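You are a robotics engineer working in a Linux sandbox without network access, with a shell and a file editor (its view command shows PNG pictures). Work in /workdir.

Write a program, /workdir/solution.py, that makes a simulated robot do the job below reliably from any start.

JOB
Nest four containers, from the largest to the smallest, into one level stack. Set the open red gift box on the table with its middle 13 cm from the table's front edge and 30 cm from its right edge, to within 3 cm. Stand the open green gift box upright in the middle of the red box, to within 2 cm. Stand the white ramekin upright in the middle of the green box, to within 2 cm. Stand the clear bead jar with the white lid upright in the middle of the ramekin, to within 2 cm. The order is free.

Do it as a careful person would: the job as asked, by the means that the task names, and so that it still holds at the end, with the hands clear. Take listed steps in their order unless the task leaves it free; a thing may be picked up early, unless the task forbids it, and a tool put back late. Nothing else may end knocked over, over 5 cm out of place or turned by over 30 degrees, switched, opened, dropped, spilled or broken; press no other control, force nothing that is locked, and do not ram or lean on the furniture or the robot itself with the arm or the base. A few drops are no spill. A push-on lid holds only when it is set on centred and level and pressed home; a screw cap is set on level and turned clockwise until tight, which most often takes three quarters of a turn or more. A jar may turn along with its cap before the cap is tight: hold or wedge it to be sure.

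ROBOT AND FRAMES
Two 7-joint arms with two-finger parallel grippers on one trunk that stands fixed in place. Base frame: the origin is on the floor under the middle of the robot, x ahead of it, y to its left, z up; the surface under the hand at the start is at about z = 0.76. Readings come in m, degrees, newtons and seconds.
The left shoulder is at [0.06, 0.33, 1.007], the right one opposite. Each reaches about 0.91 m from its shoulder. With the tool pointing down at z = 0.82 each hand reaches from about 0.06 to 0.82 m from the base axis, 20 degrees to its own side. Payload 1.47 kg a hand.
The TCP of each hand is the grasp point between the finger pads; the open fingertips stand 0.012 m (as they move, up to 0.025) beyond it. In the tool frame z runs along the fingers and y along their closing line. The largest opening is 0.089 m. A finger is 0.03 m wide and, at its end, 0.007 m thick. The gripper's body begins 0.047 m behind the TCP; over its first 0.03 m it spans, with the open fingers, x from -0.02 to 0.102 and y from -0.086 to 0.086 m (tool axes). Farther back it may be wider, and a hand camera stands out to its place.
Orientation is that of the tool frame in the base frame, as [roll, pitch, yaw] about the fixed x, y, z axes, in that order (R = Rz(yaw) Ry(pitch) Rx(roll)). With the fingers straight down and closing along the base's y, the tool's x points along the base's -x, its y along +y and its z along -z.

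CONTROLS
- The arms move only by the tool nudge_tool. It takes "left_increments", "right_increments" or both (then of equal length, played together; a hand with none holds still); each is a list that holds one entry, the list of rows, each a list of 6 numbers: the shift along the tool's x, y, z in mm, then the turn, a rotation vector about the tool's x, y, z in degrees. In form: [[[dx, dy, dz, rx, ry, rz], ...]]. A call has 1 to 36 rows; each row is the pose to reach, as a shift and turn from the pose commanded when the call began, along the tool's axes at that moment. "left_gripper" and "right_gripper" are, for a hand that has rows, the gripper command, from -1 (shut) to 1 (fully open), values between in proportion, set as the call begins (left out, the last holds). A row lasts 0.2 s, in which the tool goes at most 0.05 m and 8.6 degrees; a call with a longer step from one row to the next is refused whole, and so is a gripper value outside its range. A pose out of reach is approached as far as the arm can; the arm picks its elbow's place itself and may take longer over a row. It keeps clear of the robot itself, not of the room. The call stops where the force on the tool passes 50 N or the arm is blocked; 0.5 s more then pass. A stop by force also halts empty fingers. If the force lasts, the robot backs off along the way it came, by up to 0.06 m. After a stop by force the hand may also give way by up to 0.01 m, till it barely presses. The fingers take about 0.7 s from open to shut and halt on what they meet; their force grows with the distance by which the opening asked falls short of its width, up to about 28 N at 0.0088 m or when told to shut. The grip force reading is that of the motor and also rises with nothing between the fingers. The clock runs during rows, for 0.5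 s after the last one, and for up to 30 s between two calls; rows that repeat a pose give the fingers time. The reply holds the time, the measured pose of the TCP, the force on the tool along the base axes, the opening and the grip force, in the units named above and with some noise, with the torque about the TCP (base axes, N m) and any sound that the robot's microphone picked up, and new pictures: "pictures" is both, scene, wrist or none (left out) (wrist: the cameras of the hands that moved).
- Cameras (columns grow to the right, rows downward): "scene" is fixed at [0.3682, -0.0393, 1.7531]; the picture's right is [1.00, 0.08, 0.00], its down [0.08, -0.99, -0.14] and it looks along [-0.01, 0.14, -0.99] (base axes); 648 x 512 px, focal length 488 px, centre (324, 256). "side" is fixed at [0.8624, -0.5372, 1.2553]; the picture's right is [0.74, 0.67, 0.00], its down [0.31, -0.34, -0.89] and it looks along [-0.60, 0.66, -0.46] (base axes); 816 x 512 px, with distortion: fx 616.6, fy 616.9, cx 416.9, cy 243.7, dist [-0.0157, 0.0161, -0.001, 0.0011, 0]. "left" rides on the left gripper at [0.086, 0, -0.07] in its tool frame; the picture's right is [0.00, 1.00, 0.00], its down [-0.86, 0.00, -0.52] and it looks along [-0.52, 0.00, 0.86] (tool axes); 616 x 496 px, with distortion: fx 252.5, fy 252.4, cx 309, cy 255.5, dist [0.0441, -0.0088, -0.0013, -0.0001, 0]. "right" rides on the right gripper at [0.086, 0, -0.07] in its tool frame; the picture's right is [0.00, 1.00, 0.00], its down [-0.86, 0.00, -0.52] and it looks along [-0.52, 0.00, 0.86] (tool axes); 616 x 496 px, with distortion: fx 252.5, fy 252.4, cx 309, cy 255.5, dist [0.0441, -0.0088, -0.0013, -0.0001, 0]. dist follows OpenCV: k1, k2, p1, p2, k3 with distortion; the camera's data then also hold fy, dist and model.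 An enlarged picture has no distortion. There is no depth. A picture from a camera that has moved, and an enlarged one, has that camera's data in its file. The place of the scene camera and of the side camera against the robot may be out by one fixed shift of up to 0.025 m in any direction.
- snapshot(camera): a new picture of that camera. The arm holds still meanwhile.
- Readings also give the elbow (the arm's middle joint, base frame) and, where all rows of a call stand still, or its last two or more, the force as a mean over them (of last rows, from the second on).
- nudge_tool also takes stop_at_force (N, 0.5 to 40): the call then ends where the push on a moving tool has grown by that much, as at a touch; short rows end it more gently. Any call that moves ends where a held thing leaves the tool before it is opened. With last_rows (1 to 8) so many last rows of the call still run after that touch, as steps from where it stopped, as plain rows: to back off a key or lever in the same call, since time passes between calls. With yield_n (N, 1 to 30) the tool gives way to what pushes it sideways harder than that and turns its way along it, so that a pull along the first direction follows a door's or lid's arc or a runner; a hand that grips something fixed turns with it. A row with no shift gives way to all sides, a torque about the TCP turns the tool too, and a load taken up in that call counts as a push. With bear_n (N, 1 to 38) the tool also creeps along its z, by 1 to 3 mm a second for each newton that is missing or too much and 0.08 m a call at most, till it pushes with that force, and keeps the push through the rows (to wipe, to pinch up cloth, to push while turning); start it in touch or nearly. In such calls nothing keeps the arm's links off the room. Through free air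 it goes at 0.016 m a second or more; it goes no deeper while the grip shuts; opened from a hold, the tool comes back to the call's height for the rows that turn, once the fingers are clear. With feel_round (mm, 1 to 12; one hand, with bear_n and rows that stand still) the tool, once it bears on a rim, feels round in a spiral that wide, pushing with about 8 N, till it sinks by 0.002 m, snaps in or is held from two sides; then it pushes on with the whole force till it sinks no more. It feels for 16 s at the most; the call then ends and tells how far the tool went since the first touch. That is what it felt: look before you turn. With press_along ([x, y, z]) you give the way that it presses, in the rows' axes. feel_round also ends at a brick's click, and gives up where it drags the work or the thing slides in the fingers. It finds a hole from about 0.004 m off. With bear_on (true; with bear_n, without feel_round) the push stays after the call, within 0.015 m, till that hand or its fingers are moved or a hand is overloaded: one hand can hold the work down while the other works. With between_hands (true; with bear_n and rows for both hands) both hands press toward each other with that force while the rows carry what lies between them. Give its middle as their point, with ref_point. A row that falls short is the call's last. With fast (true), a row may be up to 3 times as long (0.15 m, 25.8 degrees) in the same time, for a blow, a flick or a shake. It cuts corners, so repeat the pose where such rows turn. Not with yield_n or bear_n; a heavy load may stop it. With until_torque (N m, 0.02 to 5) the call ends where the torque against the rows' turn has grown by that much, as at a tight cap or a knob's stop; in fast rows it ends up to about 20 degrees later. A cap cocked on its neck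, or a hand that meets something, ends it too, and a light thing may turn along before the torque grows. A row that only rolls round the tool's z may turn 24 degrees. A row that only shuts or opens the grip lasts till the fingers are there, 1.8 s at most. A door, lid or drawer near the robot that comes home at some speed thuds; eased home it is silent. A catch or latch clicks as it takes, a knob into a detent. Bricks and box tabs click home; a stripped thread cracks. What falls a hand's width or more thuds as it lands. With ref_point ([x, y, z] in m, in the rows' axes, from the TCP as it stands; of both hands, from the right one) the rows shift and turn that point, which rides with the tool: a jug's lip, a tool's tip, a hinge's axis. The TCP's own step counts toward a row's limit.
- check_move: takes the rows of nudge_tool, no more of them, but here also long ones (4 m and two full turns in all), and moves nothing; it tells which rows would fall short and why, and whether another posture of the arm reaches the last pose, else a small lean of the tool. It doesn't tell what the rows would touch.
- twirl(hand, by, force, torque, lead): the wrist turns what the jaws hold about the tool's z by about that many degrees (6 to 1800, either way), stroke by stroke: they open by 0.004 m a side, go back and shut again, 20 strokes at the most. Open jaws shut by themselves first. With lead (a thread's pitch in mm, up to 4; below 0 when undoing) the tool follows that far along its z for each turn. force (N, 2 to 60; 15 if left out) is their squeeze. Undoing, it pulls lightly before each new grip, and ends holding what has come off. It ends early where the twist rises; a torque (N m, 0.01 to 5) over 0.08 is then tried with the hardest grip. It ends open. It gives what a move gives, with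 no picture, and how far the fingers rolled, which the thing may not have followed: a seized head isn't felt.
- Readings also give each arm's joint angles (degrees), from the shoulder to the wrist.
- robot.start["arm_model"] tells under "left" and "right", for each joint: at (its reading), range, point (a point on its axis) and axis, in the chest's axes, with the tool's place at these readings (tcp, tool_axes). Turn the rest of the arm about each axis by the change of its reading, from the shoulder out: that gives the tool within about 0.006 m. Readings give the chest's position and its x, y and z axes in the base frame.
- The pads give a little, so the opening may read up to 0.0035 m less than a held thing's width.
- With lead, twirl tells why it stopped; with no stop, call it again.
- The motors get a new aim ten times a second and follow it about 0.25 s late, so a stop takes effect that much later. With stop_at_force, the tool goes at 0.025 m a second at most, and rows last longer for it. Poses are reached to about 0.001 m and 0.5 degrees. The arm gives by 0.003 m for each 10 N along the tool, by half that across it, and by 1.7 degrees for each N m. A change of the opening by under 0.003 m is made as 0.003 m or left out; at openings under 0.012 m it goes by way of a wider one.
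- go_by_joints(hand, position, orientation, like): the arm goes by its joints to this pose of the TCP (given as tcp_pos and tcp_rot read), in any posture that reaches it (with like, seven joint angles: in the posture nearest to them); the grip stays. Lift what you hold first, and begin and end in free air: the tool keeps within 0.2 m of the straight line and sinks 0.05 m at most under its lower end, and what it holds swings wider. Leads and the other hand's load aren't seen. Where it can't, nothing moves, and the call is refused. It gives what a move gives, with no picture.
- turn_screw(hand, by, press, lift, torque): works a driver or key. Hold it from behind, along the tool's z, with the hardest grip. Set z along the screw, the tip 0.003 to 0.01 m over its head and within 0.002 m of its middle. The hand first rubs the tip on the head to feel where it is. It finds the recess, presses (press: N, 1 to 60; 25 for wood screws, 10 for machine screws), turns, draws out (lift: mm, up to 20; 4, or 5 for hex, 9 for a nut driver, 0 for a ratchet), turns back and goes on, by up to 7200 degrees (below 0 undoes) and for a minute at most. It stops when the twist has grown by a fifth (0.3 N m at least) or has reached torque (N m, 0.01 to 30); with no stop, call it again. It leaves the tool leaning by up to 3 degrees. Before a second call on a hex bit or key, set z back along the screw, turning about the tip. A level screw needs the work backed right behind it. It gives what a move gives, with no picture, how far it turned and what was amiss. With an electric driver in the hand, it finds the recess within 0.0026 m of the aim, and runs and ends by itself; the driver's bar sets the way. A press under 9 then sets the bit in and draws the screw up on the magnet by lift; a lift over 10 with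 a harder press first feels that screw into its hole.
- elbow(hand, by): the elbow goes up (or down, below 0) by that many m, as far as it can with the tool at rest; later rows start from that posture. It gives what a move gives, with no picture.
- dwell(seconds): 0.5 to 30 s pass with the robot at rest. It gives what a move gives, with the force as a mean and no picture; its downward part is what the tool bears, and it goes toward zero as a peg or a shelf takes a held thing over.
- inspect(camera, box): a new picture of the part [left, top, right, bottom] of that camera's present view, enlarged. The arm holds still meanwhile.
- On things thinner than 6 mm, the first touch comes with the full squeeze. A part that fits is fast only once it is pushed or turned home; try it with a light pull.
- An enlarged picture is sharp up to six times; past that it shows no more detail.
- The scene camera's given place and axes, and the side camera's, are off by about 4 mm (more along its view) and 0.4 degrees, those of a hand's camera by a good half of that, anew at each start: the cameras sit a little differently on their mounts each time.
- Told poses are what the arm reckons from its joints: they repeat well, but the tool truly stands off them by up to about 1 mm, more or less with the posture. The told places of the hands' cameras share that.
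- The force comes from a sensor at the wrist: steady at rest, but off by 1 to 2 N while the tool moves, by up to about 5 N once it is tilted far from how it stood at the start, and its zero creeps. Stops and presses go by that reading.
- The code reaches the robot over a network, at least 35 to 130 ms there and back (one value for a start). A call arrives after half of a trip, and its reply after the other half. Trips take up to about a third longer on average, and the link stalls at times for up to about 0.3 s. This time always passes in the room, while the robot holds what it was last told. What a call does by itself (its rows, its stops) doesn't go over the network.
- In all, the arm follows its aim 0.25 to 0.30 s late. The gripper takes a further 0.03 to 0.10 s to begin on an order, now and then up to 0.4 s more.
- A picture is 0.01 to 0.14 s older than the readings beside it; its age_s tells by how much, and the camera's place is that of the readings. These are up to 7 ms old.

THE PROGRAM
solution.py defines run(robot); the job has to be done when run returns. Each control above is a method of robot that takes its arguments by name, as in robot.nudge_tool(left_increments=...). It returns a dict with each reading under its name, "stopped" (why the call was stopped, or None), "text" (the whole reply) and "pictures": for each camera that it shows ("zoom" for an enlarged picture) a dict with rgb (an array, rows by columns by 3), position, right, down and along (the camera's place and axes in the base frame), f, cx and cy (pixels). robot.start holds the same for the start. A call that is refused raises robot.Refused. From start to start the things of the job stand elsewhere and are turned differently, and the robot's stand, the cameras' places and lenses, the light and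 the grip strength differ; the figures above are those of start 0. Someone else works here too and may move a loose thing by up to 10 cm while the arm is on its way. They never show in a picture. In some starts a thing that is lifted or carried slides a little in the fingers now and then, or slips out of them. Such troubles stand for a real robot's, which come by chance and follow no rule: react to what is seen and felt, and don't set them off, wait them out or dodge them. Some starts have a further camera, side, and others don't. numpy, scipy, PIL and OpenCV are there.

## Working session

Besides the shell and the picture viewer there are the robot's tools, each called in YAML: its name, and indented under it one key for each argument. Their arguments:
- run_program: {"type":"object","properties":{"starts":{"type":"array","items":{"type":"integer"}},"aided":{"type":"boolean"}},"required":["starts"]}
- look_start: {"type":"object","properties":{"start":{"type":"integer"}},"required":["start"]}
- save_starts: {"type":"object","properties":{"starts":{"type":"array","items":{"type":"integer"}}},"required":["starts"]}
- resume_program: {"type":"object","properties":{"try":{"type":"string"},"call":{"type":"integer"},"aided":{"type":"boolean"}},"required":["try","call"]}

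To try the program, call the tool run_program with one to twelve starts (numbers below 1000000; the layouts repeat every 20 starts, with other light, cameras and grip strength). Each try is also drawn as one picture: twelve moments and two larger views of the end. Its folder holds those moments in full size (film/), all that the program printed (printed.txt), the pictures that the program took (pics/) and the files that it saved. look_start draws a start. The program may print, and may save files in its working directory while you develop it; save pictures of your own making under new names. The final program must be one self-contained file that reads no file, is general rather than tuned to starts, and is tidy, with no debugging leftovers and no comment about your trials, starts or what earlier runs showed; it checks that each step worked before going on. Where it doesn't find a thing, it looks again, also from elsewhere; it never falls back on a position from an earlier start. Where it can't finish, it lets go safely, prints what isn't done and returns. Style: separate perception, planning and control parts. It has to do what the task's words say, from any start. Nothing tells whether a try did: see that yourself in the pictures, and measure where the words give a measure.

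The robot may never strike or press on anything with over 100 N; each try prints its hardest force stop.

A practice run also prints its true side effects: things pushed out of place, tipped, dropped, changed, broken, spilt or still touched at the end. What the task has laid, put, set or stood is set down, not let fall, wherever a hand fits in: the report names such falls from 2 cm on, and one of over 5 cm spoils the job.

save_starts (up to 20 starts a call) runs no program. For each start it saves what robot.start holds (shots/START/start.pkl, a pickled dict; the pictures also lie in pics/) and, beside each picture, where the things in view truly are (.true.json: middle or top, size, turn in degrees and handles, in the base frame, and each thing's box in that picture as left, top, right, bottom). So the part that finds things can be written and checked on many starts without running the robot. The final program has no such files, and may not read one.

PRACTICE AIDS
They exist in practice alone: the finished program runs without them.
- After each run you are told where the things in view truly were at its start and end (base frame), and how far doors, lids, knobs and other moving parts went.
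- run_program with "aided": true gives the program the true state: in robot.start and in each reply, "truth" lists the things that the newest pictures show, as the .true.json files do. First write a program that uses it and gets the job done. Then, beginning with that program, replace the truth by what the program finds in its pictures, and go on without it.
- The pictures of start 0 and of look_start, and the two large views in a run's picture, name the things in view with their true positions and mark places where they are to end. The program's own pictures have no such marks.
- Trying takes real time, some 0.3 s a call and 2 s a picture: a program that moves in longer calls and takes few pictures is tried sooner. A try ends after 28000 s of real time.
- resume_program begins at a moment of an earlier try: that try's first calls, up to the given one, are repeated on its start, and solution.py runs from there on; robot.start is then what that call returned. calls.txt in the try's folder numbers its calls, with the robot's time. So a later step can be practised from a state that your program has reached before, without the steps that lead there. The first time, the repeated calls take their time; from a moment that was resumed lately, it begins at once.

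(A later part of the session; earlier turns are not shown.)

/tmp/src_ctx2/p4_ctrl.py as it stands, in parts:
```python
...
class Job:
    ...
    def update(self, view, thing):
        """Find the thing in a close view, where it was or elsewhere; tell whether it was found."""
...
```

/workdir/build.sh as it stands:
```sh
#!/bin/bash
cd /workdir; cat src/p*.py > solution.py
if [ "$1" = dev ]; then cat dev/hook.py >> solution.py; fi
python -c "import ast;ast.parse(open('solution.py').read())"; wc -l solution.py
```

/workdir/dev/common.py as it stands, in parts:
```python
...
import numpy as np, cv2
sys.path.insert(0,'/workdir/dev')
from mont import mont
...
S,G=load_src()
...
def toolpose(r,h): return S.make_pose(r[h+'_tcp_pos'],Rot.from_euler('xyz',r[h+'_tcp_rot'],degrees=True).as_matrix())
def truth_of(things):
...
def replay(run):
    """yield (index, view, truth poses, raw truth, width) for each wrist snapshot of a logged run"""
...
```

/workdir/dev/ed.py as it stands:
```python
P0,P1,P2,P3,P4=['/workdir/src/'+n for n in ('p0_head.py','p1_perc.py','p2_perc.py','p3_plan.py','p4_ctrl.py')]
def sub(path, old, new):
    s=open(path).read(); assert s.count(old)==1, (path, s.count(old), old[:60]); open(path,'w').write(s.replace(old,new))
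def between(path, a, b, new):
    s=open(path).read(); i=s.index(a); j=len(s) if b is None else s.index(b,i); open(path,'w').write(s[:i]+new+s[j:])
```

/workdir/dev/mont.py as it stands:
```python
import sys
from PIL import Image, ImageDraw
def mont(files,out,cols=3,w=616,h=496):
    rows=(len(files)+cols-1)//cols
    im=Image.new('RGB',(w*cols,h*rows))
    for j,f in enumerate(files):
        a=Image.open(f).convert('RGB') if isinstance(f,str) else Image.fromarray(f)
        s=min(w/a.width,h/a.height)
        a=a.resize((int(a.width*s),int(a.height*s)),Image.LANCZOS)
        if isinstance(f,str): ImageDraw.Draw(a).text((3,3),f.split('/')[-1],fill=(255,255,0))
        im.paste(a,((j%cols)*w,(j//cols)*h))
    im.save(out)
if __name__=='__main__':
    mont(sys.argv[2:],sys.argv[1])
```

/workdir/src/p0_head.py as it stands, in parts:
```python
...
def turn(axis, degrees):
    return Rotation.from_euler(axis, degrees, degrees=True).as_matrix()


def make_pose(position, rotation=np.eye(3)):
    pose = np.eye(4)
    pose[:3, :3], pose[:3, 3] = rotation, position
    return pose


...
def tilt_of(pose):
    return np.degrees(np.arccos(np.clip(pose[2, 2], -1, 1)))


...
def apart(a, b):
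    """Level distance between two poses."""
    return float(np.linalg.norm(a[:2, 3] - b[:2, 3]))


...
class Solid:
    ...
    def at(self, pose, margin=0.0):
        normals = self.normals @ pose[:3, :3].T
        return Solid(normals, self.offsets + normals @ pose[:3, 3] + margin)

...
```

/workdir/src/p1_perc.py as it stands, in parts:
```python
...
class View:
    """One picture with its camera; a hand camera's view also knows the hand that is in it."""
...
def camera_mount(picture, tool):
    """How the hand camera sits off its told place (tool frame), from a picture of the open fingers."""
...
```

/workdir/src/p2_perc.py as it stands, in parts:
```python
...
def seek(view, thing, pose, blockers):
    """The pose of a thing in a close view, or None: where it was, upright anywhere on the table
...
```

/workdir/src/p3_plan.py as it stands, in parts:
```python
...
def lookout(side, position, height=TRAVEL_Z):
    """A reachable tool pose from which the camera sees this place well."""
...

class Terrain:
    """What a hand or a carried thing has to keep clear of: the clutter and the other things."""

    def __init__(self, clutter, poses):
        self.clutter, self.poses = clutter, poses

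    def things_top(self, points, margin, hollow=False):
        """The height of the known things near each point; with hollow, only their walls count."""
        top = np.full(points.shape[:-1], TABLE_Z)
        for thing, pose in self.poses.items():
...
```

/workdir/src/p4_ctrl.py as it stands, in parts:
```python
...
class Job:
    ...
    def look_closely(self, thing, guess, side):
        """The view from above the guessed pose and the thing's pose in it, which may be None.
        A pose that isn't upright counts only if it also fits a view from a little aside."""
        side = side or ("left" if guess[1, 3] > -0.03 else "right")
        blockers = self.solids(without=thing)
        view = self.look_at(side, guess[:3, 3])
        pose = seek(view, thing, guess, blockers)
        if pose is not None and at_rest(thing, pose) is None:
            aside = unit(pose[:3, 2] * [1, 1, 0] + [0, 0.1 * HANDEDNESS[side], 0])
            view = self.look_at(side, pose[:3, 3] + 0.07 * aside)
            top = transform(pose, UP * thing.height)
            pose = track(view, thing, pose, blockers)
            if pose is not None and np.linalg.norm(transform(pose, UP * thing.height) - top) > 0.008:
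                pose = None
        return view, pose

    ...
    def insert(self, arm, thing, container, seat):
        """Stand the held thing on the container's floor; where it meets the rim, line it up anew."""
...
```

```bash
cd /workdir/dev && cat > /tmp/e.py <<'EOF'
import sys; sys.path.insert(0,'/workdir/dev')
from ed import *
sub(P3,'''class Terrain:
''','''def viewing_side(position, at_hand):
    """Which hand looks at this place: the one at hand, if any, unless it can't get well above it."""
    if at_hand and apart(lookout(at_hand, position), make_pose(position)) < 0.065:
        return at_hand
    return "left" if position[1] > 0 else "right"


class Terrain:
''')
sub(P4,'''        side = side or ("left" if guess[1, 3] > -0.03 else "right")
''','''        side = viewing_side(guess[:3, 3], side)
''')
EOF
python /tmp/e.py; cat > t26.py <<'EOF'
from common import *
for x in (0.25,0.33,0.4,0.5,0.6,0.7):
    print(x,[ (y,round(S.apart(S.lookout(S.viewing_side(np.array([x,y,.76]),None),np.array([x,y,.76])),S.make_pose([x,y,.76])),2)) for y in (-0.45,-0.3,-0.15,-0.05,0.0,0.05,0.15,0.3,0.45)])
for i,mk,T,raw,w in replay('018_start237'):
    if i in (7,9):
        v=mk(); B=[o.solid.at(T[o.name],0.002) for o in S.THINGS if o is not S.GREEN and o.name in T]
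        g=S.make_pose([0.328,-0.0881,0.7966],S.turn('z',90)@S.turn('y',-29))
        for s in (1,-1):
            g=S.make_pose([0.328,-0.0881,0.7966],S.turn('z',90)@S.turn('y',29*s))
            t=time.time(); p=S.seek(v,S.GREEN,g,B); print(i,s,None if p is None else (p[:3,3].round(4),S.tilt_of(p)),time.time()-t)
EOF
OMP_NUM_THREADS=1 python t26.py
```

```text
0.25 [(-0.45, 0.06), (-0.3, 0.09), (-0.15, 0.03), (-0.05, 0.09), (0.0, 0.14), (0.05, 0.09), (0.15, 0.03), (0.3, 0.09), (0.45, 0.06)]
0.33 [(-0.45, 0.02), (-0.3, 0.02), (-0.15, 0.02), (-0.05, 0.02), (0.0, 0.06), (0.05, 0.02), (0.15, 0.02), (0.3, 0.02), (0.45, 0.02)]
0.4 [(-0.45, 0.02), (-0.3, 0.02), (-0.15, 0.02), (-0.05, 0.02), (0.0, 0.02), (0.05, 0.02), (0.15, 0.02), (0.3, 0.02), (0.45, 0.02)]
0.5 [(-0.45, 0.02), (-0.3, 0.02), (-0.15, 0.02), (-0.05, 0.02), (0.0, 0.02), (0.05, 0.02), (0.15, 0.02), (0.3, 0.02), (0.45, 0.02)]
0.6 [(-0.45, 0.02), (-0.3, 0.02), (-0.15, 0.02), (-0.05, 0.02), (0.0, 0.01), (0.05, 0.02), (0.15, 0.02), (0.3, 0.02), (0.45, 0.02)]
0.7 [(-0.45, 0.01), (-0.3, 0.0), (-0.15, 0.03), (-0.05, 0.07), (0.0, 0.09), (0.05, 0.07), (0.15, 0.03), (0.3, 0.0), (0.45, 0.01)]Traceback (most recent call last):
  File "/workdir/dev/t26.py", line 4, in <module>
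    for i,mk,T,raw,w in replay('018_start237'):
                        ~~~~~~^^^^^^^^^^^^^^^^
  File "/workdir/dev/common.py", line 51, in replay
    M={h:S.camera_mount(st['pictures'][h],toolpose(st,h)) for h in('left','right')}
                        ~~~~~~~~~~~~~~^^^
KeyError: 'left'
```

```bash
cd /workdir/dev && cat > t26.py <<'EOF'
from common import *
L=pickle.load(open('/workdir/runs/018_start237/log.pkl','rb')); s0=pickle.load(open('/workdir/runs/015_start237/log.pkl','rb'))[0][2]
M=S.camera_mount(s0['pictures']['left'],toolpose(s0,'left')); W=S.View(s0['pictures']['left'],toolpose(s0,'left'),s0['left_width'],M).wood
st={}
for i,(name,kw,r) in enumerate(L):
    if name in('nudge_tool','go_by_joints'): st.update({k:v for k,v in r.items() if k.startswith(('left_','right_'))})
    if i in (7,9):
        v=S.View(r['pictures']['left'],toolpose(st,'left'),st['left_width'],M,W); T=truth_of(r['truth'])
        B=[o.solid.at(T[o.name],0.002) for o in S.THINGS if o is not S.GREEN and o.name in T]
        for s in (1,-1):
            g=S.make_pose([0.328,-0.0881,0.7966],S.turn('z',90)@S.turn('y',29*s))
            t=time.time(); p=S.seek(v,S.GREEN,g,B); print(i,s,None if p is None else (p[:3,3].round(4),S.tilt_of(p)),time.time()-t)
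EOF
OMP_NUM_THREADS=1 python t26.py
```

```text
7 1 (array([ 0.3229, -0.0978,  0.7727]), np.float64(7.3318221299486455)) 12.774044275283813
7 -1 (array([ 0.3294, -0.0857,  0.7964]), np.float64(29.867795939273712)) 10.023028135299683
9 1 (array([ 0.3287, -0.0867,  0.7905]), np.float64(25.09775539072823)) 9.764734506607056
9 -1 (array([ 0.3294, -0.0853,  0.7961]), np.float64(29.668810504933425)) 9.384233474731445
```

```bash
cd /workdir && ./build.sh dev
```

```text
1519 solution.py
```

run_program:
  starts: [300,301,302,303,304,305,306,307,308,309]

```text
start 300: the program ran to its end; ended at 156 s after 93 calls; force stops 0; side effects: none; picture: runs/019_start300/film.png
truly, at the start (base frame, m): gift box middle [0.38, 0.17, 0.781], turned -90.0 degrees; table front strip top [0.385, 0.55, 0.76], turned -90.0 degrees; gift box middle [0.367, 0.355, 0.786], turned -90.0 degrees; gift box top [0.38, 0.17, 0.764], turned -90.0 degrees; ramekin middle [0.444, -0.203, 0.783], turned -36.0 degrees; green parcel top [0.367, 0.355, 0.764], turned -90.0 degrees; bead jar middle [0.665, -0.022, 0.8], turned 143.0 degrees; dish top [0.444, -0.203, 0.768], turned -36.0 degrees; embossing folder lid middle [0.639, -0.154, 0.798], turned to -0.0 degrees (shut 0.0, open 115.0); press bed middle [0.64, -0.155, 0.791], slid to 0.0 (shut 0.0, open 0.21); bead jar lid middle [0.665, -0.022, 0.838], turned 143.0 degrees; green card offcut middle [0.66, -0.295, 0.76], turned -19.0 degrees; press crank middle [0.765, -0.253, 0.884], turned to 0.0 degrees (shut 0.0, open 360.0); steel tweezers middle [0.612, 0.232, 0.764], turned 177.0 degrees; tweezer leg middle [0.621, 0.237, 0.764], turned to -0.0 degrees (shut 0.0, open 5.0); gem picker pen middle [0.612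, 0.29, 0.765], turned 83.0 degrees
truly, at the end (base frame, m): gift box middle [0.381, -0.049, 0.781], turned -90.0 degrees; table front strip top [0.385, 0.55, 0.76], turned -90.0 degrees; gift box middle [0.377, -0.048, 0.79], turned -90.0 degrees; gift box top [0.381, -0.049, 0.764], turned -90.0 degrees; ramekin middle [0.377, -0.044, 0.791], turned -38.0 degrees; green parcel top [0.377, -0.048, 0.768], turned -90.0 degrees; bead jar middle [0.376, -0.043, 0.816], turned 143.0 degrees; dish top [0.377, -0.044, 0.776], turned -38.0 degrees; gem picker pen middle [0.612, 0.29, 0.765], turned 83.0 degrees
truly, parts that move: embossing folder lid turns from 0 (shut) to 115 (open) degrees: -0 at the start, -0 to -0 on the way, -0 at the end; press bed slides from 0 (shut) to 210 (open) mm: 0 at the start, 0 to 0 on the way, 0 at the end; press crank turns from 0 (shut) to 360 (open) degrees: 0 at the start, 0 to 0 on the way, 0 at the end; tweezer leg turns from 0 (shut) to 5 (open) degrees: -0 at the start, -0 to -0 on the way, -0 at the end; gold gem box lid turns from 0 (shut) to 150 (open) degrees: -0 at the start, -0 to -0 on the way, -0 at the end; press roller turns from 0 (shut) to 360 (open) degrees: 0 at the start, 0 to 0 on the way, 0 at the end; star punch lever turns from 0 (shut) to 21 (open) degrees: -0 at the start, -0 to -0 on the way, -0 at the end; hole punch lever turns from 0 (shut) to 21 (open) degrees: -0 at the start, -0 to -0 on the way, -0 at the end
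All four containers are nested in their place.
time 156 cpu 13

start 301: the program ran to its end; ended at 200 s after 116 calls; force stops 0; side effects: none; picture: runs/019_start301/film.png
truly, at the start (base frame, m): gift box middle [0.406, 0.119, 0.781], turned -60.0 degrees; gift box middle [0.364, 0.324, 0.786], turned -90.0 degrees; gift box top [0.406, 0.119, 0.764], turned -60.0 degrees; ramekin middle [0.514, -0.304, 0.783], turned -28.0 degrees; green parcel top [0.364, 0.324, 0.764], turned -90.0 degrees; bead jar middle [0.607, 0.031, 0.8], turned -100.0 degrees; dish top [0.514, -0.304, 0.768], turned -28.0 degrees; bead jar lid middle [0.607, 0.031, 0.838], turned -100.0 degrees; steel tweezers middle [0.612, 0.182, 0.764], turned 177.0 degrees; tweezer leg middle [0.621, 0.187, 0.764], turned to -0.0 degrees (shut 0.0, open 5.0); gem picker pen middle [0.612, 0.24, 0.765], turned 83.0 degrees; embossing folder lid middle [0.639, -0.204, 0.798], turned to -0.0 degrees (shut 0.0, open 115.0); gold gem box lid middle [0.723, 0.125, 0.776], turned to -0.0 degrees (shut 0.0, open 150.0); press bed middle [0.64, -0.205, 0.791], slid to 0.0 (shut 0.0, open 0.21); gold gem box middle [0.725, 0.125, 0.768], turned -104.0 degrees; glue cap middle [0.715, 0.26, 0.77], turned -90.0 degrees
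truly, at the end (base frame, m): gift box middle [0.384, -0.101, 0.781], turned -91.0 degrees; gift box middle [0.38, -0.101, 0.79], turned -91.0 degrees; gift box top [0.384, -0.101, 0.764], turned -91.0 degrees; ramekin middle [0.379, -0.104, 0.791], turned -26.0 degrees; green parcel top [0.38, -0.101, 0.768], turned -91.0 degrees; bead jar middle [0.379, -0.104, 0.816], turned -100.0 degrees; dish top [0.379, -0.104, 0.776], turned -26.0 degrees; bead jar lid middle [0.379, -0.104, 0.854], turned -100.0 degrees
truly, parts that move: tweezer leg turns from 0 (shut) to 5 (open) degrees: -0 at the start, -0 to -0 on the way, -0 at the end; embossing folder lid turns from 0 (shut) to 115 (open) degrees: -0 at the start, -0 to -0 on the way, -0 at the end; gold gem box lid turns from 0 (shut) to 150 (open) degrees: -0 at the start, -0 to -0 on the way, -0 at the end; press bed slides from 0 (shut) to 210 (open) mm: 0 at the start, 0 to 0 on the way, 0 at the end; silver gem box lid turns from 0 (shut) to 150 (open) degrees: -0 at the start, -0 to -0 on the way, -0 at the end; press roller turns from 0 (shut) to 360 (open) degrees: 0 at the start, 0 to 0 on the way, 0 at the end; press crank turns from 0 (shut) to 360 (open) degrees: 0 at the start, 0 to 0 on the way, 0 at the end; star punch lever turns from 0 (shut) to 21 (open) degrees: -0 at the start, -0 to -0 on the way, -0 at the end
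Setback: the red box has slid down to the fingertips.
All four containers are nested in their place.
time 200 cpu 23

start 302: the program ran to its end; ended at 197 s after 106 calls; force stops 0; side effects: none; picture: runs/019_start302/film.png
truly, at the start (base frame, m): gift box middle [0.353, 0.131, 0.781], turned -89.0 degrees; table front strip top [0.385, 0.5, 0.76], turned -90.0 degrees; gift box middle [0.331, 0.286, 0.786], turned -90.0 degrees; gift box top [0.353, 0.131, 0.764], turned -89.0 degrees; ramekin middle [0.406, -0.246, 0.783], turned -170.0 degrees; green parcel top [0.331, 0.286, 0.764], turned -90.0 degrees; bead jar middle [0.623, 0.105, 0.8], turned -54.0 degrees; dish top [0.406, -0.246, 0.768], turned -170.0 degrees; bead jar lid middle [0.623, 0.105, 0.838], turned -54.0 degrees; steel tweezers middle [0.612, 0.182, 0.764], turned 177.0 degrees; tweezer leg middle [0.621, 0.187, 0.764], turned to -0.0 degrees (shut 0.0, open 5.0); embossing folder lid middle [0.639, -0.204, 0.798], turned to -0.0 degrees (shut 0.0, open 115.0); gem picker pen middle [0.612, 0.24, 0.765], turned 83.0 degrees; press bed middle [0.64, -0.205, 0.791], slid to 0.0 (shut 0.0, open 0.21); gold gem box lid middle [0.723, 0.125, 0.776], turned to -0.0 degrees (shut 0.0, open 150.0); gold gem box middle [0.725, 0.125, 0.768], turned -104.0 degrees
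truly, at the end (base frame, m): gift box middle [0.381, -0.099, 0.781], turned -90.0 degrees; table front strip top [0.385, 0.5, 0.76], turned -90.0 degrees; gift box middle [0.377, -0.099, 0.79], turned -90.0 degrees; gift box top [0.381, -0.099, 0.764], turned -90.0 degrees; ramekin middle [0.376, -0.095, 0.791], turned -169.0 degrees; green parcel top [0.377, -0.099, 0.768], turned -90.0 degrees; bead jar middle [0.376, -0.095, 0.816], turned -54.0 degrees; dish top [0.376, -0.095, 0.776], turned -169.0 degrees; bead jar lid middle [0.376, -0.095, 0.854], turned -54.0 degrees
truly, parts that move: tweezer leg turns from 0 (shut) to 5 (open) degrees: -0 at the start, -0 to -0 on the way, -0 at the end; embossing folder lid turns from 0 (shut) to 115 (open) degrees: -0 at the start, -0 to -0 on the way, -0 at the end; press bed slides from 0 (shut) to 210 (open) mm: 0 at the start, 0 to 0 on the way, 0 at the end; gold gem box lid turns from 0 (shut) to 150 (open) degrees: -0 at the start, -0 to -0 on the way, -0 at the end; press roller turns from 0 (shut) to 360 (open) degrees: 0 at the start, 0 to 0 on the way, 0 at the end; press crank turns from 0 (shut) to 360 (open) degrees: 0 at the start, 0 to 0 on the way, 0 at the end; silver gem box lid turns from 0 (shut) to 150 (open) degrees: -0 at the start, -0 to -0 on the way, -0 at the end; hole punch lever turns from 0 (shut) to 21 (open) degrees: -0 at the start, -0 to -0 on the way, -0 at the end
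Setback: the green box is no longer where it was.
All four containers are nested in their place.
time 197 cpu 15

start 303: the program ran to its end; ended at 168 s after 94 calls; force stops 0; side effects: none; picture: runs/019_start303/film.png
truly, at the start (base frame, m): gift box middle [0.43, 0.17, 0.781], turned -90.0 degrees; table front strip top [0.435, 0.55, 0.76], turned -90.0 degrees; gift box middle [0.392, 0.329, 0.786], turned -90.0 degrees; gift box top [0.43, 0.17, 0.764], turned -90.0 degrees; ramekin middle [0.457, -0.231, 0.783], turned -77.0 degrees; green parcel top [0.392, 0.329, 0.764], turned -90.0 degrees; bead jar middle [0.71, 0.024, 0.8], turned -63.0 degrees; dish top [0.457, -0.231, 0.768], turned -77.0 degrees; embossing folder lid middle [0.689, -0.154, 0.798], turned to -0.0 degrees (shut 0.0, open 115.0); press bed middle [0.69, -0.155, 0.791], slid to 0.0 (shut 0.0, open 0.21); bead jar lid middle [0.71, 0.024, 0.838], turned -63.0 degrees; steel tweezers middle [0.662, 0.232, 0.764], turned 177.0 degrees; tweezer leg middle [0.671, 0.237, 0.764], turned to -0.0 degrees (shut 0.0, open 5.0); gem picker pen middle [0.662, 0.29, 0.765], turned 83.0 degrees; green card offcut middle [0.71, -0.295, 0.76], turned -19.0 degrees; press crank middle [0.815, -0.253, 0.884], turned to 0.0 degrees (shut 0.0, open 360.0)
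truly, at the end (base frame, m): gift box middle [0.432, -0.05, 0.781], turned -90.0 degrees; table front strip top [0.435, 0.55, 0.76], turned -90.0 degrees; gift box middle [0.428, -0.05, 0.79], turned -91.0 degrees; gift box top [0.432, -0.05, 0.764], turned -90.0 degrees; ramekin middle [0.427, -0.052, 0.791], turned -76.0 degrees; green parcel top [0.428, -0.05, 0.768], turned -91.0 degrees; bead jar middle [0.427, -0.054, 0.816], turned -63.0 degrees; dish top [0.427, -0.052, 0.776], turned -76.0 degrees
truly, parts that move: embossing folder lid turns from 0 (shut) to 115 (open) degrees: -0 at the start, -0 to -0 on the way, -0 at the end; press bed slides from 0 (shut) to 210 (open) mm: 0 at the start, 0 to 0 on the way, 0 at the end; tweezer leg turns from 0 (shut) to 5 (open) degrees: -0 at the start, -0 to -0 on the way, -0 at the end; press crank turns from 0 (shut) to 360 (open) degrees: 0 at the start, 0 to 0 on the way, 0 at the end; gold gem box lid turns from 0 (shut) to 150 (open) degrees: -0 at the start, -0 to -0 on the way, -0 at the end; press roller turns from 0 (shut) to 360 (open) degrees: 0 at the start, 0 to 0 on the way, 0 at the end; star punch lever turns from 0 (shut) to 21 (open) degrees: -0 at the start, -0 to -0 on the way, -0 at the end; hole punch lever turns from 0 (shut) to 21 (open) degrees: -0 at the start, -0 to -0 on the way, -0 at the end
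All four containers are nested in their place.
time 168 cpu 19

start 304: the program ran to its end; ended at 165 s after 98 calls; force stops 0; side effects: none; picture: runs/019_start304/film.png
truly, at the start (base frame, m): gift box middle [0.38, 0.12, 0.781], turned -90.0 degrees; table front strip top [0.385, 0.5, 0.76], turned -90.0 degrees; gift box middle [0.408, 0.281, 0.786], turned -90.0 degrees; gift box top [0.38, 0.12, 0.764], turned -90.0 degrees; ramekin middle [0.354, -0.279, 0.783], turned -28.0 degrees; green parcel top [0.408, 0.281, 0.764], turned -90.0 degrees; bead jar middle [0.527, 0.097, 0.8], turned 169.0 degrees; dish top [0.354, -0.279, 0.768], turned -28.0 degrees; bead jar lid middle [0.527, 0.097, 0.838], turned 169.0 degrees; steel tweezers middle [0.612, 0.182, 0.764], turned 177.0 degrees; tweezer leg middle [0.621, 0.187, 0.764], turned to -0.0 degrees (shut 0.0, open 5.0); gem picker pen middle [0.612, 0.24, 0.765], turned 83.0 degrees; embossing folder lid middle [0.639, -0.204, 0.798], turned to -0.0 degrees (shut 0.0, open 115.0); press bed middle [0.64, -0.205, 0.791], slid to 0.0 (shut 0.0, open 0.21); gold gem middle [0.71, 0.112, 0.765], turned -63.0 degrees; gold gem box lid middle [0.723, 0.125, 0.776], turned to -0.0 degrees (shut 0.0, open 150.0)
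truly, at the end (base frame, m): gift box middle [0.382, -0.097, 0.781], turned -90.0 degrees; table front strip top [0.385, 0.5, 0.76], turned -90.0 degrees; gift box middle [0.379, -0.098, 0.79], turned -90.0 degrees; gift box top [0.382, -0.097, 0.764], turned -90.0 degrees; ramekin middle [0.379, -0.094, 0.791], turned -30.0 degrees; green parcel top [0.379, -0.098, 0.768], turned -90.0 degrees; bead jar middle [0.379, -0.093, 0.816], turned 169.0 degrees; dish top [0.379, -0.094, 0.776], turned -30.0 degrees; bead jar lid middle [0.379, -0.093, 0.854], turned 169.0 degrees
truly, parts that move: tweezer leg turns from 0 (shut) to 5 (open) degrees: -0 at the start, -0 to -0 on the way, -0 at the end; embossing folder lid turns from 0 (shut) to 115 (open) degrees: -0 at the start, -0 to -0 on the way, -0 at the end; press bed slides from 0 (shut) to 210 (open) mm: 0 at the start, 0 to 0 on the way, 0 at the end; gold gem box lid turns from 0 (shut) to 150 (open) degrees: -0 at the start, -0 to -0 on the way, -0 at the end; press roller turns from 0 (shut) to 360 (open) degrees: 0 at the start, 0 to 0 on the way, 0 at the end; press crank turns from 0 (shut) to 360 (open) degrees: 0 at the start, 0 to 0 on the way, 0 at the end
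All four containers are nested in their place.
time 165 cpu 12

start 305: the program ran to its end; ended at 197 s after 108 calls; force stops 0; side effects: none; picture: runs/019_start305/film.png
truly, at the start (base frame, m): gift box middle [0.424, 0.102, 0.781], turned 112.0 degrees; table front strip top [0.385, 0.5, 0.76], turned -90.0 degrees; gift box middle [0.441, 0.29, 0.786], turned -90.0 degrees; gift box top [0.424, 0.102, 0.764], turned 112.0 degrees; ramekin middle [0.445, -0.264, 0.783], turned -94.0 degrees; green parcel top [0.441, 0.29, 0.764], turned -90.0 degrees; bead jar middle [0.641, 0.123, 0.8], turned -170.0 degrees; dish top [0.445, -0.264, 0.768], turned -94.0 degrees; embossing folder lid middle [0.639, -0.204, 0.798], turned to -0.0 degrees (shut 0.0, open 115.0); press bed middle [0.64, -0.205, 0.791], slid to 0.0 (shut 0.0, open 0.21); bead jar lid middle [0.641, 0.123, 0.838], turned -170.0 degrees; press crank middle [0.765, -0.303, 0.884], turned to 0.0 degrees (shut 0.0, open 360.0); green card offcut middle [0.66, -0.345, 0.76], turned -19.0 degrees; press roller middle [0.765, -0.205, 0.817], turned to 0.0 degrees (shut 0.0, open 360.0); steel tweezers middle [0.612, 0.182, 0.764], turned 177.0 degrees; tweezer leg middle [0.621, 0.187, 0.764], turned to -0.0 degrees (shut 0.0, open 5.0)
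truly, at the end (base frame, m): gift box middle [0.38, -0.1, 0.781], turned 90.0 degrees; table front strip top [0.385, 0.5, 0.76], turned -90.0 degrees; gift box middle [0.384, -0.101, 0.79], turned -91.0 degrees; gift box top [0.38, -0.1, 0.764], turned 90.0 degrees; ramekin middle [0.383, -0.098, 0.791], turned -94.0 degrees; green parcel top [0.384, -0.101, 0.768], turned -91.0 degrees; bead jar middle [0.382, -0.097, 0.816], turned -170.0 degrees; dish top [0.383, -0.098, 0.776], turned -94.0 degrees; bead jar lid middle [0.382, -0.097, 0.854], turned -170.0 degrees
truly, parts that move: embossing folder lid turns from 0 (shut) to 115 (open) degrees: -0 at the start, -0 to -0 on the way, -0 at the end; press bed slides from 0 (shut) to 210 (open) mm: 0 at the start, 0 to 0 on the way, 0 at the end; press crank turns from 0 (shut) to 360 (open) degrees: 0 at the start, 0 to 0 on the way, 0 at the end; press roller turns from 0 (shut) to 360 (open) degrees: 0 at the start, 0 to 0 on the way, 0 at the end; tweezer leg turns from 0 (shut) to 5 (open) degrees: -0 at the start, -0 to -0 on the way, -0 at the end; gold gem box lid turns from 0 (shut) to 150 (open) degrees: -0 at the start, -0 to -0 on the way, -0 at the end; star punch lever turns from 0 (shut) to 21 (open) degrees: -0 at the start, -0 to -0 on the way, -0 at the end
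Setback: the green box is no longer where it was.
All four containers are nested in their place.
time 197 cpu 15

start 306: the program ran to its end; ended at 172 s after 97 calls; force stops 0; side effects: none; picture: runs/019_start306/film.png
truly, at the start (base frame, m): gift box middle [0.33, 0.12, 0.781], turned -90.0 degrees; table front strip top [0.335, 0.5, 0.76], turned -90.0 degrees; gift box middle [0.319, 0.315, 0.786], turned -90.0 degrees; gift box top [0.33, 0.12, 0.764], turned -90.0 degrees; ramekin middle [0.281, -0.236, 0.783], turned -165.0 degrees; green parcel top [0.319, 0.315, 0.764], turned -90.0 degrees; bead jar middle [0.631, 0.003, 0.8], turned -142.0 degrees; dish top [0.281, -0.236, 0.768], turned -165.0 degrees; embossing folder lid middle [0.589, -0.204, 0.798], turned to -0.0 degrees (shut 0.0, open 115.0); press bed middle [0.59, -0.205, 0.791], slid to 0.0 (shut 0.0, open 0.21); press crank middle [0.715, -0.303, 0.884], turned to 0.0 degrees (shut 0.0, open 360.0); steel tweezers middle [0.562, 0.182, 0.764], turned 177.0 degrees; tweezer leg middle [0.571, 0.187, 0.764], turned to -0.0 degrees (shut 0.0, open 5.0); green card offcut middle [0.61, -0.345, 0.76], turned -19.0 degrees; gem picker pen middle [0.562, 0.24, 0.765], turned 83.0 degrees; bead jar lid middle [0.631, 0.003, 0.838], turned -142.0 degrees
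truly, at the end (base frame, m): gift box middle [0.33, -0.099, 0.781], turned -90.0 degrees; table front strip top [0.335, 0.5, 0.76], turned -90.0 degrees; gift box middle [0.327, -0.099, 0.79], turned -90.0 degrees; gift box top [0.33, -0.099, 0.764], turned -90.0 degrees; ramekin middle [0.327, -0.103, 0.791], turned -104.0 degrees; green parcel top [0.327, -0.099, 0.768], turned -90.0 degrees; bead jar middle [0.327, -0.103, 0.816], turned -142.0 degrees; dish top [0.327, -0.103, 0.776], turned -104.0 degrees; green card offcut middle [0.61, -0.345, 0.76], turned -19.0 degrees; craft mat middle [0.642, 0.5, 0.761], turned -90.0 degrees; bead jar lid middle [0.327, -0.103, 0.854], turned -142.0 degrees; craft glue bottle middle [0.671, 0.497, 0.774], turned -57.0 degrees; cream card sheet middle [0.68, -0.6, 0.821], its own corners [[0.601, -0.499, 0.82], [0.611, -0.709, 0.82], [0.759, -0.701, 0.82], [0.748, -0.491, 0.82]], 100% lying open; rainbow gift tag middle [0.656, 0.542, 0.763], turned -83.0 degrees; gem picker pen middle [0.562, 0.24, 0.765], turned 83.0 degrees; red gift tag middle [0.667, 0.415, 0.762], turned -88.0 degrees
truly, parts that move: embossing folder lid turns from 0 (shut) to 115 (open) degrees: -0 at the start, -0 to -0 on the way, -0 at the end; press bed slides from 0 (shut) to 210 (open) mm: 0 at the start, 0 to 0 on the way, 0 at the end; press crank turns from 0 (shut) to 360 (open) degrees: 0 at the start, 0 to 0 on the way, 0 at the end; tweezer leg turns from 0 (shut) to 5 (open) degrees: -0 at the start, -0 to -0 on the way, -0 at the end; gold gem box lid turns from 0 (shut) to 150 (open) degrees: -0 at the start, -0 to -0 on the way, -0 at the end; press roller turns from 0 (shut) to 360 (open) degrees: 0 at the start, 0 to 0 on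 the way, 0 at the end; hole punch lever turns from 0 (shut) to 21 (open) degrees: -0 at the start, -0 to -0 on the way, -0 at the end; star punch lever turns from 0 (shut) to 21 (open) degrees: -0 at the start, -0 to -0 on the way, -0 at the end
All four containers are nested in their place.
time 172 cpu 15

start 307: the program ran to its end; ended at 168 s after 99 calls; force stops 0; side effects: none; picture: runs/019_start307/film.png
truly, at the start (base frame, m): gift box middle [0.371, 0.063, 0.781], turned -178.0 degrees; table front strip top [0.385, 0.45, 0.76], turned -90.0 degrees; gift box middle [0.419, 0.238, 0.786], turned -90.0 degrees; gift box top [0.371, 0.063, 0.764], turned -178.0 degrees; ramekin middle [0.461, -0.339, 0.783], turned 169.0 degrees; green parcel top [0.419, 0.238, 0.764], turned -90.0 degrees; bead jar middle [0.523, 0.047, 0.8], turned 47.0 degrees; dish top [0.461, -0.339, 0.768], turned 169.0 degrees; bead jar lid middle [0.523, 0.047, 0.838], turned 47.0 degrees; embossing folder lid middle [0.639, -0.254, 0.798], turned to -0.0 degrees (shut 0.0, open 115.0); press bed middle [0.64, -0.255, 0.791], slid to 0.0 (shut 0.0, open 0.21); green card offcut middle [0.66, -0.395, 0.76], turned -19.0 degrees; press crank middle [0.765, -0.353, 0.884], turned to 0.0 degrees (shut 0.0, open 360.0); press roller middle [0.765, -0.255, 0.817], turned to 0.0 degrees (shut 0.0, open 360.0); steel tweezers middle [0.612, 0.132, 0.764], turned 177.0 degrees; tweezer leg middle [0.621, 0.137, 0.764], turned to -0.0 degrees (shut 0.0, open 5.0)
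truly, at the end (base frame, m): gift box middle [0.379, -0.151, 0.781], turned 180.0 degrees; table front strip top [0.385, 0.45, 0.76], turned -90.0 degrees; gift box middle [0.383, -0.152, 0.79], turned -90.0 degrees; gift box top [0.379, -0.151, 0.764], turned 180.0 degrees; ramekin middle [0.383, -0.154, 0.791], turned 169.0 degrees; green parcel top [0.383, -0.152, 0.768], turned -90.0 degrees; bead jar middle [0.38, -0.154, 0.816], turned 48.0 degrees; dish top [0.383, -0.154, 0.776], turned 169.0 degrees; bead jar lid middle [0.38, -0.154, 0.854], turned 48.0 degrees; green card offcut middle [0.66, -0.395, 0.76], turned -19.0 degrees
truly, parts that move: embossing folder lid turns from 0 (shut) to 115 (open) degrees: -0 at the start, -0 to -0 on the way, -0 at the end; press bed slides from 0 (shut) to 210 (open) mm: 0 at the start, 0 to 0 on the way, 0 at the end; press crank turns from 0 (shut) to 360 (open) degrees: 0 at the start, 0 to 0 on the way, 0 at the end; press roller turns from 0 (shut) to 360 (open) degrees: 0 at the start, 0 to 0 on the way, 0 at the end; tweezer leg turns from 0 (shut) to 5 (open) degrees: -0 at the start, -0 to -0 on the way, -0 at the end; gold gem box lid turns from 0 (shut) to 150 (open) degrees: -0 at the start, -0 to -0 on the way, -0 at the end; star punch lever turns from 0 (shut) to 21 (open) degrees: -0 at the start, -0 to -0 on the way, -0 at the end; silver gem box lid turns from 0 (shut) to 150 (open) degrees: -0 at the start, -0 to -0 on the way, -0 at the end
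All four containers are nested in their place.
time 168 cpu 14

start 308: the program ran to its end; ended at 168 s after 103 calls; force stops 0; side effects: none; picture: runs/019_start308/film.png
truly, at the start (base frame, m): gift box middle [0.33, 0.07, 0.781], turned -90.0 degrees; table front strip top [0.335, 0.45, 0.76], turned -90.0 degrees; gift box middle [0.342, 0.236, 0.786], turned -90.0 degrees; gift box top [0.33, 0.07, 0.764], turned -90.0 degrees; ramekin middle [0.353, -0.318, 0.783], turned 45.0 degrees; green parcel top [0.342, 0.236, 0.764], turned -90.0 degrees; bead jar middle [0.55, -0.033, 0.8], turned 60.0 degrees; dish top [0.353, -0.318, 0.768], turned 45.0 degrees; bead jar lid middle [0.55, -0.033, 0.838], turned 60.0 degrees; embossing folder lid middle [0.589, -0.254, 0.798], turned to -0.0 degrees (shut 0.0, open 115.0); press bed middle [0.59, -0.255, 0.791], slid to 0.0 (shut 0.0, open 0.21); press crank middle [0.715, -0.353, 0.884], turned to 0.0 degrees (shut 0.0, open 360.0); green card offcut middle [0.61, -0.395, 0.76], turned -19.0 degrees; steel tweezers middle [0.562, 0.133, 0.764], turned 177.0 degrees; tweezer leg middle [0.571, 0.137, 0.764], turned to -0.0 degrees (shut 0.0, open 5.0); gem picker pen middle [0.562, 0.191, 0.765], turned 83.0 degrees
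truly, at the end (base frame, m): gift box middle [0.327, -0.15, 0.781], turned -90.0 degrees; table front strip top [0.335, 0.45, 0.76], turned -90.0 degrees; gift box middle [0.324, -0.15, 0.79], turned -90.0 degrees; gift box top [0.327, -0.15, 0.764], turned -90.0 degrees; ramekin middle [0.324, -0.147, 0.791], turned 45.0 degrees; green parcel top [0.324, -0.15, 0.768], turned -90.0 degrees; bead jar middle [0.323, -0.146, 0.816], turned 60.0 degrees; dish top [0.324, -0.147, 0.776], turned 45.0 degrees; bead jar lid middle [0.323, -0.146, 0.854], turned 60.0 degrees; green card offcut middle [0.61, -0.395, 0.76], turned -19.0 degrees; craft mat middle [0.642, 0.45, 0.761], turned -90.0 degrees; embossing folder lid middle [0.589, -0.254, 0.798], turned to -0.0 degrees (shut 0.0, open 115.0); craft glue bottle middle [0.671, 0.447, 0.774], turned -57.0 degrees; press bed middle [0.59, -0.255, 0.791], slid to 0.0 (shut 0.0, open 0.21); rainbow gift tag middle [0.656, 0.492, 0.763], turned -83.0 degrees; press crank middle [0.715, -0.353, 0.884], turned to 0.0 degrees (shut 0.0, open 360.0)
truly, parts that move: embossing folder lid turns from 0 (shut) to 115 (open) degrees: -0 at the start, -0 to -0 on the way, -0 at the end; press bed slides from 0 (shut) to 210 (open) mm: 0 at the start, 0 to 0 on the way, 0 at the end; press crank turns from 0 (shut) to 360 (open) degrees: 0 at the start, 0 to 0 on the way, 0 at the end; tweezer leg turns from 0 (shut) to 5 (open) degrees: -0 at the start, -0 to -0 on the way, -0 at the end; gold gem box lid turns from 0 (shut) to 150 (open) degrees: -0 at the start, -0 to -0 on the way, -0 at the end; silver gem box lid turns from 0 (shut) to 150 (open) degrees: -0 at the start, -0 to -0 on the way, -0 at the end; press roller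 turns from 0 (shut) to 360 (open) degrees: 0 at the start, 0 to 0 on the way, 0 at the end; hole punch lever turns from 0 (shut) to 21 (open) degrees: -0 at the start, -0 to -0 on the way, -0 at the end
Setback: the red box is no longer where it was.
All four containers are nested in their place.
time 168 cpu 13

start 309: the program ran to its end; ended at 165 s after 98 calls; force stops 0; side effects: none; picture: runs/019_start309/film.png
truly, at the start (base frame, m): gift box middle [0.351, 0.063, 0.781], turned -72.0 degrees; table front strip top [0.335, 0.45, 0.76], turned -90.0 degrees; gift box middle [0.302, 0.267, 0.786], turned -90.0 degrees; gift box top [0.351, 0.063, 0.764], turned -72.0 degrees; ramekin middle [0.449, -0.329, 0.783], turned 134.0 degrees; green parcel top [0.302, 0.267, 0.764], turned -90.0 degrees; bead jar middle [0.574, -0.029, 0.8], turned -51.0 degrees; dish top [0.449, -0.329, 0.768], turned 134.0 degrees; bead jar lid middle [0.574, -0.029, 0.838], turned -51.0 degrees; steel tweezers middle [0.562, 0.132, 0.764], turned 177.0 degrees; tweezer leg middle [0.571, 0.137, 0.764], turned to -0.0 degrees (shut 0.0, open 5.0); gem picker pen middle [0.562, 0.19, 0.765], turned 83.0 degrees; gold gem box lid middle [0.673, 0.075, 0.776], turned to -0.0 degrees (shut 0.0, open 150.0); glue cap middle [0.665, 0.21, 0.77], turned -90.0 degrees; gold gem box middle [0.675, 0.075, 0.768], turned -104.0 degrees; embossing folder lid middle [0.589, -0.254, 0.798], turned to -0.0 degrees (shut 0.0, open 115.0)
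truly, at the end (base frame, m): gift box middle [0.332, -0.147, 0.781], turned -90.0 degrees; table front strip top [0.335, 0.45, 0.76], turned -90.0 degrees; gift box middle [0.328, -0.147, 0.79], turned -90.0 degrees; gift box top [0.332, -0.147, 0.764], turned -90.0 degrees; ramekin middle [0.328, -0.144, 0.791], turned 131.0 degrees; green parcel top [0.328, -0.147, 0.768], turned -90.0 degrees; bead jar middle [0.326, -0.143, 0.816], turned -51.0 degrees; dish top [0.328, -0.144, 0.776], turned 131.0 degrees; bead jar lid middle [0.326, -0.143, 0.854], turned -51.0 degrees; green card offcut middle [0.61, -0.395, 0.76], turned -19.0 degrees; craft mat middle [0.642, 0.45, 0.761], turned -90.0 degrees; embossing folder lid middle [0.589, -0.254, 0.798], turned to -0.0 degrees (shut 0.0, open 115.0); craft glue bottle middle [0.671, 0.447, 0.774], turned -57.0 degrees; press bed middle [0.59, -0.255, 0.791], slid to 0.0 (shut 0.0, open 0.21); rainbow gift tag middle [0.656, 0.492, 0.763], turned -83.0 degrees; press crank middle [0.715, -0.353, 0.884], turned to 0.0 degrees (shut 0.0, open 360.0)
truly, parts that move: tweezer leg turns from 0 (shut) to 5 (open) degrees: -0 at the start, -0 to -0 on the way, -0 at the end; gold gem box lid turns from 0 (shut) to 150 (open) degrees: -0 at the start, -0 to -0 on the way, -0 at the end; embossing folder lid turns from 0 (shut) to 115 (open) degrees: -0 at the start, -0 to -0 on the way, -0 at the end; press bed slides from 0 (shut) to 210 (open) mm: 0 at the start, 0 to 0 on the way, 0 at the end; press crank turns from 0 (shut) to 360 (open) degrees: 0 at the start, 0 to 0 on the way, 0 at the end; press roller turns from 0 (shut) to 360 (open) degrees: 0 at the start, 0 to 0 on the way, 0 at the end; star punch lever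 turns from 0 (shut) to 21 (open) degrees: -0 at the start, -0 to -0 on the way, -0 at the end; hole punch lever turns from 0 (shut) to 21 (open) degrees: -0 at the start, -0 to -0 on the way, -0 at the end
All four containers are nested in their place.
time 165 cpu 15
```

View /workdir/runs/019_start301/film.png

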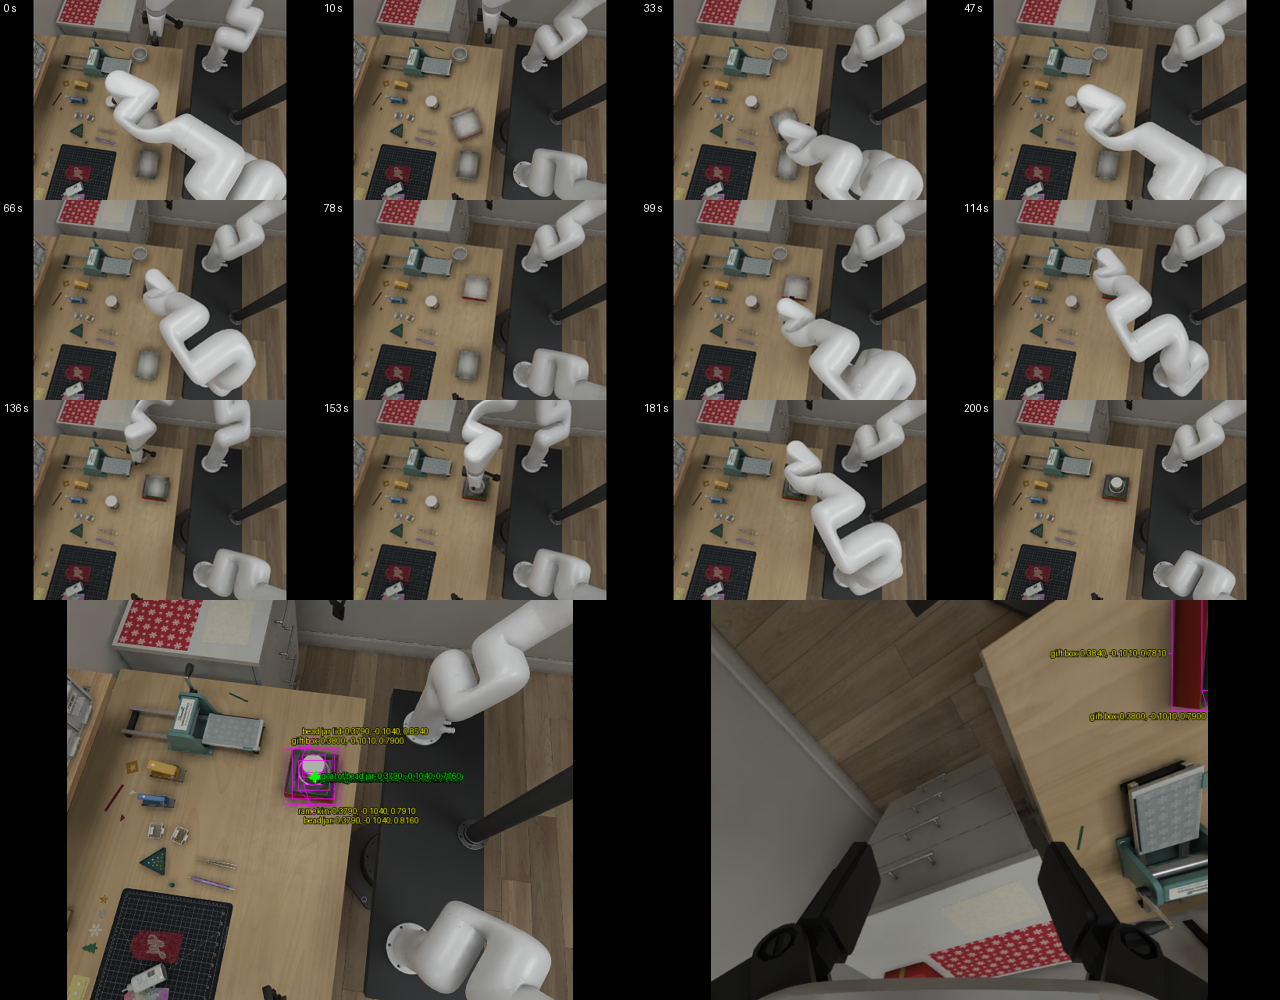

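```bash
cd /workdir && python dev/summ.py 019; grep -v '^      fit' runs/019_start301/debug.txt | cut -c1-180 | sed -n 12,60p
```

```text
019_start300 stops 4  | red:34 gre:40/39/39 ram:43/44 bea:66/67/66 | bead r c0.21 h-30 l12
019_start301 stops 5 s:bea0.78 t:bea0.77 | red:54/33 gre:39/57/58 ram:43/44/44 bea:68/68/68 | the red box has slid down to the fingertips; bead l c0.19 h0 l0
019_start302 stops 4  | red:35 gre:39/38/39 ram:43/44 bea:68/67/68 | the green box is no longer where it was; bead l c0.19 h-0 l0
019_start303 stops 4 t:red0.78 | red:34 gre:40/39/44 ram:43/44 bea:67/68/67 | bead l c0.28 h-0 l12
019_start304 stops 4  | red:34 gre:39/39/39 ram:43/43 bea:66/66/66 | bead l c0.18 h0 l0
019_start305 stops 4 s:bea0.78 | red:34 gre:39/39/40 ram:44/44 bea:68/68/68 | the green box is no longer where it was; bead l c0.18 h0 l0
019_start306 stops 4 t:red0.79 t:gre0.79 | red:33 gre:39/38/39 ram:44/43 bea:66/66/66 | bead l c0.43 h75 l12
019_start307 stops 4  | red:34 gre:39/39/39 ram:44/44/44 bea:68/68/68 | bead l c0.25 h0 l0
019_start308 stops 4  | red:33 gre:38/39/39 ram:44/44 bea:67/68/68 | the red box is no longer where it was; red l c0.81 h2 l0; bead r c0.02 h-0 l0
019_start309 stops 4 t:red0.71 | red:34 gre:38/38/38 ram:44/43/46 bea:68/68/69 | bead r c0.02 h0 l0
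   locate bead jar: [0.6048, 0.028, 0.76] yaw 0.0 tilt 0.0 
t20 right n7 g1.0 -> [0.3383, -0.4798, 1.0505] [-179.9, -0.2, 152.0] w0.0887 F[0.0, 0.3, -0.2] j16 
t23 left n11 g1.0 -> [0.4276, 0.1204, 0.9783] [179.8, 0.3, -179.9] w0.0887 F[0.4, -0.1, -0.5] j33 
picture 11 {'camera': 'left'}
   seek red box: [0.4065, 0.1194, 0.7605] yaw 30.1 tilt 0.0 
check every row is in reach
PLAN red box left cost 0.70 heading 30 lean 0 goal [0.3795, -0.0999, 0.76] yaw 0.1 tilt 0.0
t25 left n6 g-0.64 -> [0.3725, 0.1785, 0.981] [179.8, -0.1, -149.7] w0.0157 F[0.0, -0.2, -0.3] j27 
t26 left n2 g -> [0.3716, 0.1787, 0.9396] [-179.8, 0.1, -149.8] w0.0157 F[0.4, -0.4, 0.2] j28 
t30 left n18 g -> [0.3724, 0.1786, 0.8507] [-179.9, 0.0, -150.3] w0.0157 F[0.5, -0.6, 0.0] j28 
picture 16 {'camera': 'left'}
   track red box: [0.4062, 0.119, 0.7605] yaw 30.1 tilt 0.1 
t33 left n12 g -> [0.3718, 0.1782, 0.7949] [-180.0, -0.1, -149.8] w0.0157 F[0.3, -0.2, 0.0] j28 
picture 18 {'camera': 'left'}
   track red box: [0.4071, 0.1192, 0.7605] yaw 30.1 tilt 0.1 
t35 left n4 g-1.0 -> [0.3717, 0.1782, 0.7947] [-180.0, -0.1, -149.8] w0.0029 F[0.1, -0.2, 0.0] j28 
t36 left n3 g -> [0.3717, 0.1782, 0.8147] [-180.0, -0.1, -149.8] w0.0029 F[0.2, -0.4, -0.5] j28 
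picture 21 {'camera': 'left'}
   held_pose red box: [0.4071, 0.1185, 0.7602] yaw 30.2 tilt 0.5  hold [ -0.7 -69.4  54.5]
SETBACK the red box has slid down to the fingertips
t41 left n3 g -> [0.3719, 0.1781, 0.8144] [-180.0, -0.1, -149.8] w0.0029 F[-0.5, -0.3, 0.9] j28 stopped in row 2 (left hand): the force on the tool changed by as much as w
t43 left n4 g-0.64 -> [0.372, 0.178, 0.8144] [-180.0, -0.1, -149.8] w0.0159 F[0.2, -0.5, 0.4] j28 
t45 left n7 g -> [0.3725, 0.1778, 0.9806] [179.8, -0.1, -149.8] w0.0159 F[0.3, -0.4, 0.0] j28 
t47 left n6 g1.0 -> [0.4275, 0.1178, 0.9791] [179.7, 0.0, -180.0] w0.0887 F[0.0, -0.5, -0.3] j33 
picture 26 {'camera': 'left'}
   seek red box: [0.4072, 0.1189, 0.7603] yaw 30.2 tilt 0.0 
picture 27 {'camera': 'left'}
   seek red box: [0.4072, 0.1189, 0.7604] yaw 30.2 tilt 0.0 
check every row is in reach
PLAN red box left cost 0.70 heading 30 lean 0 goal [0.3795, -0.0999, 0.76] yaw 0.1 tilt 0.0
t49 left n6 g-0.64 -> [0.3723, 0.1781, 0.98] [-179.6, -0.2, -149.8] w0.0157 F[0.1, -0.2, -0.2] j28 
t50 left n2 g -> [0.3729, 0.1786, 0.9393] [179.8, -0.1, -149.8] w0.0157 F[-0.1, -0.5, 0.0] j28 
t54 left n18 g -> [0.3723, 0.1784, 0.8518] [179.9, -0.1, -149.8] w0.0157 F[0.2, -0.2, 0.3] j28 
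picture 32 {'camera': 'left'}
   track red box: [0.4071, 0.1185, 0.7607] yaw 30.3 tilt 0.1 
t58 left n13 g -> [0.3734, 0.1779, 0.7939] [179.9, 0.0, -149.4] w0.0157 F[-0.3, -0.5, 0.4] j28 
picture 34 {'camera': 'left'}
   track red box: [0.4075, 0.1188, 0.7605] yaw 30.2 tilt 0.1 
t59 left n4 g-1.0 -> [0.3732, 0.1779, 0.7938] [-179.9, 0.4, -149.4] w0.0029 F[-0.3, -0.3, 0.3] j28 
t60 left n3 g -> [0.3733, 0.1777, 0.8142] [-180.0, 0.4, -149.4] w0.0029 F[0.1, -0.2, -1.0] j28 
picture 37 {'camera': 'left'}
   held_pose red box: [0.4081, 0.1184, 0.7814] yaw 31.2 tilt 0.3  hold [  0.5 -68.7  32.8]
t64 left n17 g -> [0.3799, -0.0315, 0.8137] [179.9, 0.5, 179.3] w0.0029 F[0.1, 0.2, -0.1] j39 
t66 left n8 g -> [0.3801, -0.0316, 0.8136] [179.9, 0.4, 179.3] w0.0029 F[0.0, 0.3, 0.4] j39 stopped in row 2 (left hand): the force on the tool changed by as much as w
t67 left n4 g-0.64 -> [0.3801, -0.0316, 0.8136] [179.9, 0.4, 179.3] w0.0159 F[0.0, 0.0, -0.1] j39 
t69 left n7 g -> [0.3782, -0.0308, 0.9792] [179.9, 0.4, 179.3] w0.0159 F[-0.2, -0.3, -0.3] j37 
t73 left n14 g1.0 -> [0.3366, 0.4795, 1.0495] [-179.8, 0.1, -151.4] w0.0887 F[0.3, 0.1, -0.2] j10 
t76 right n11 g1.0 -> [0.3988, -0.1001, 0.9791] [-179.8, 0.1, -180.0] w0.0887 F[0.2, 0.2, -0.2] j42 
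picture 44 {'camera': 'right'}
```

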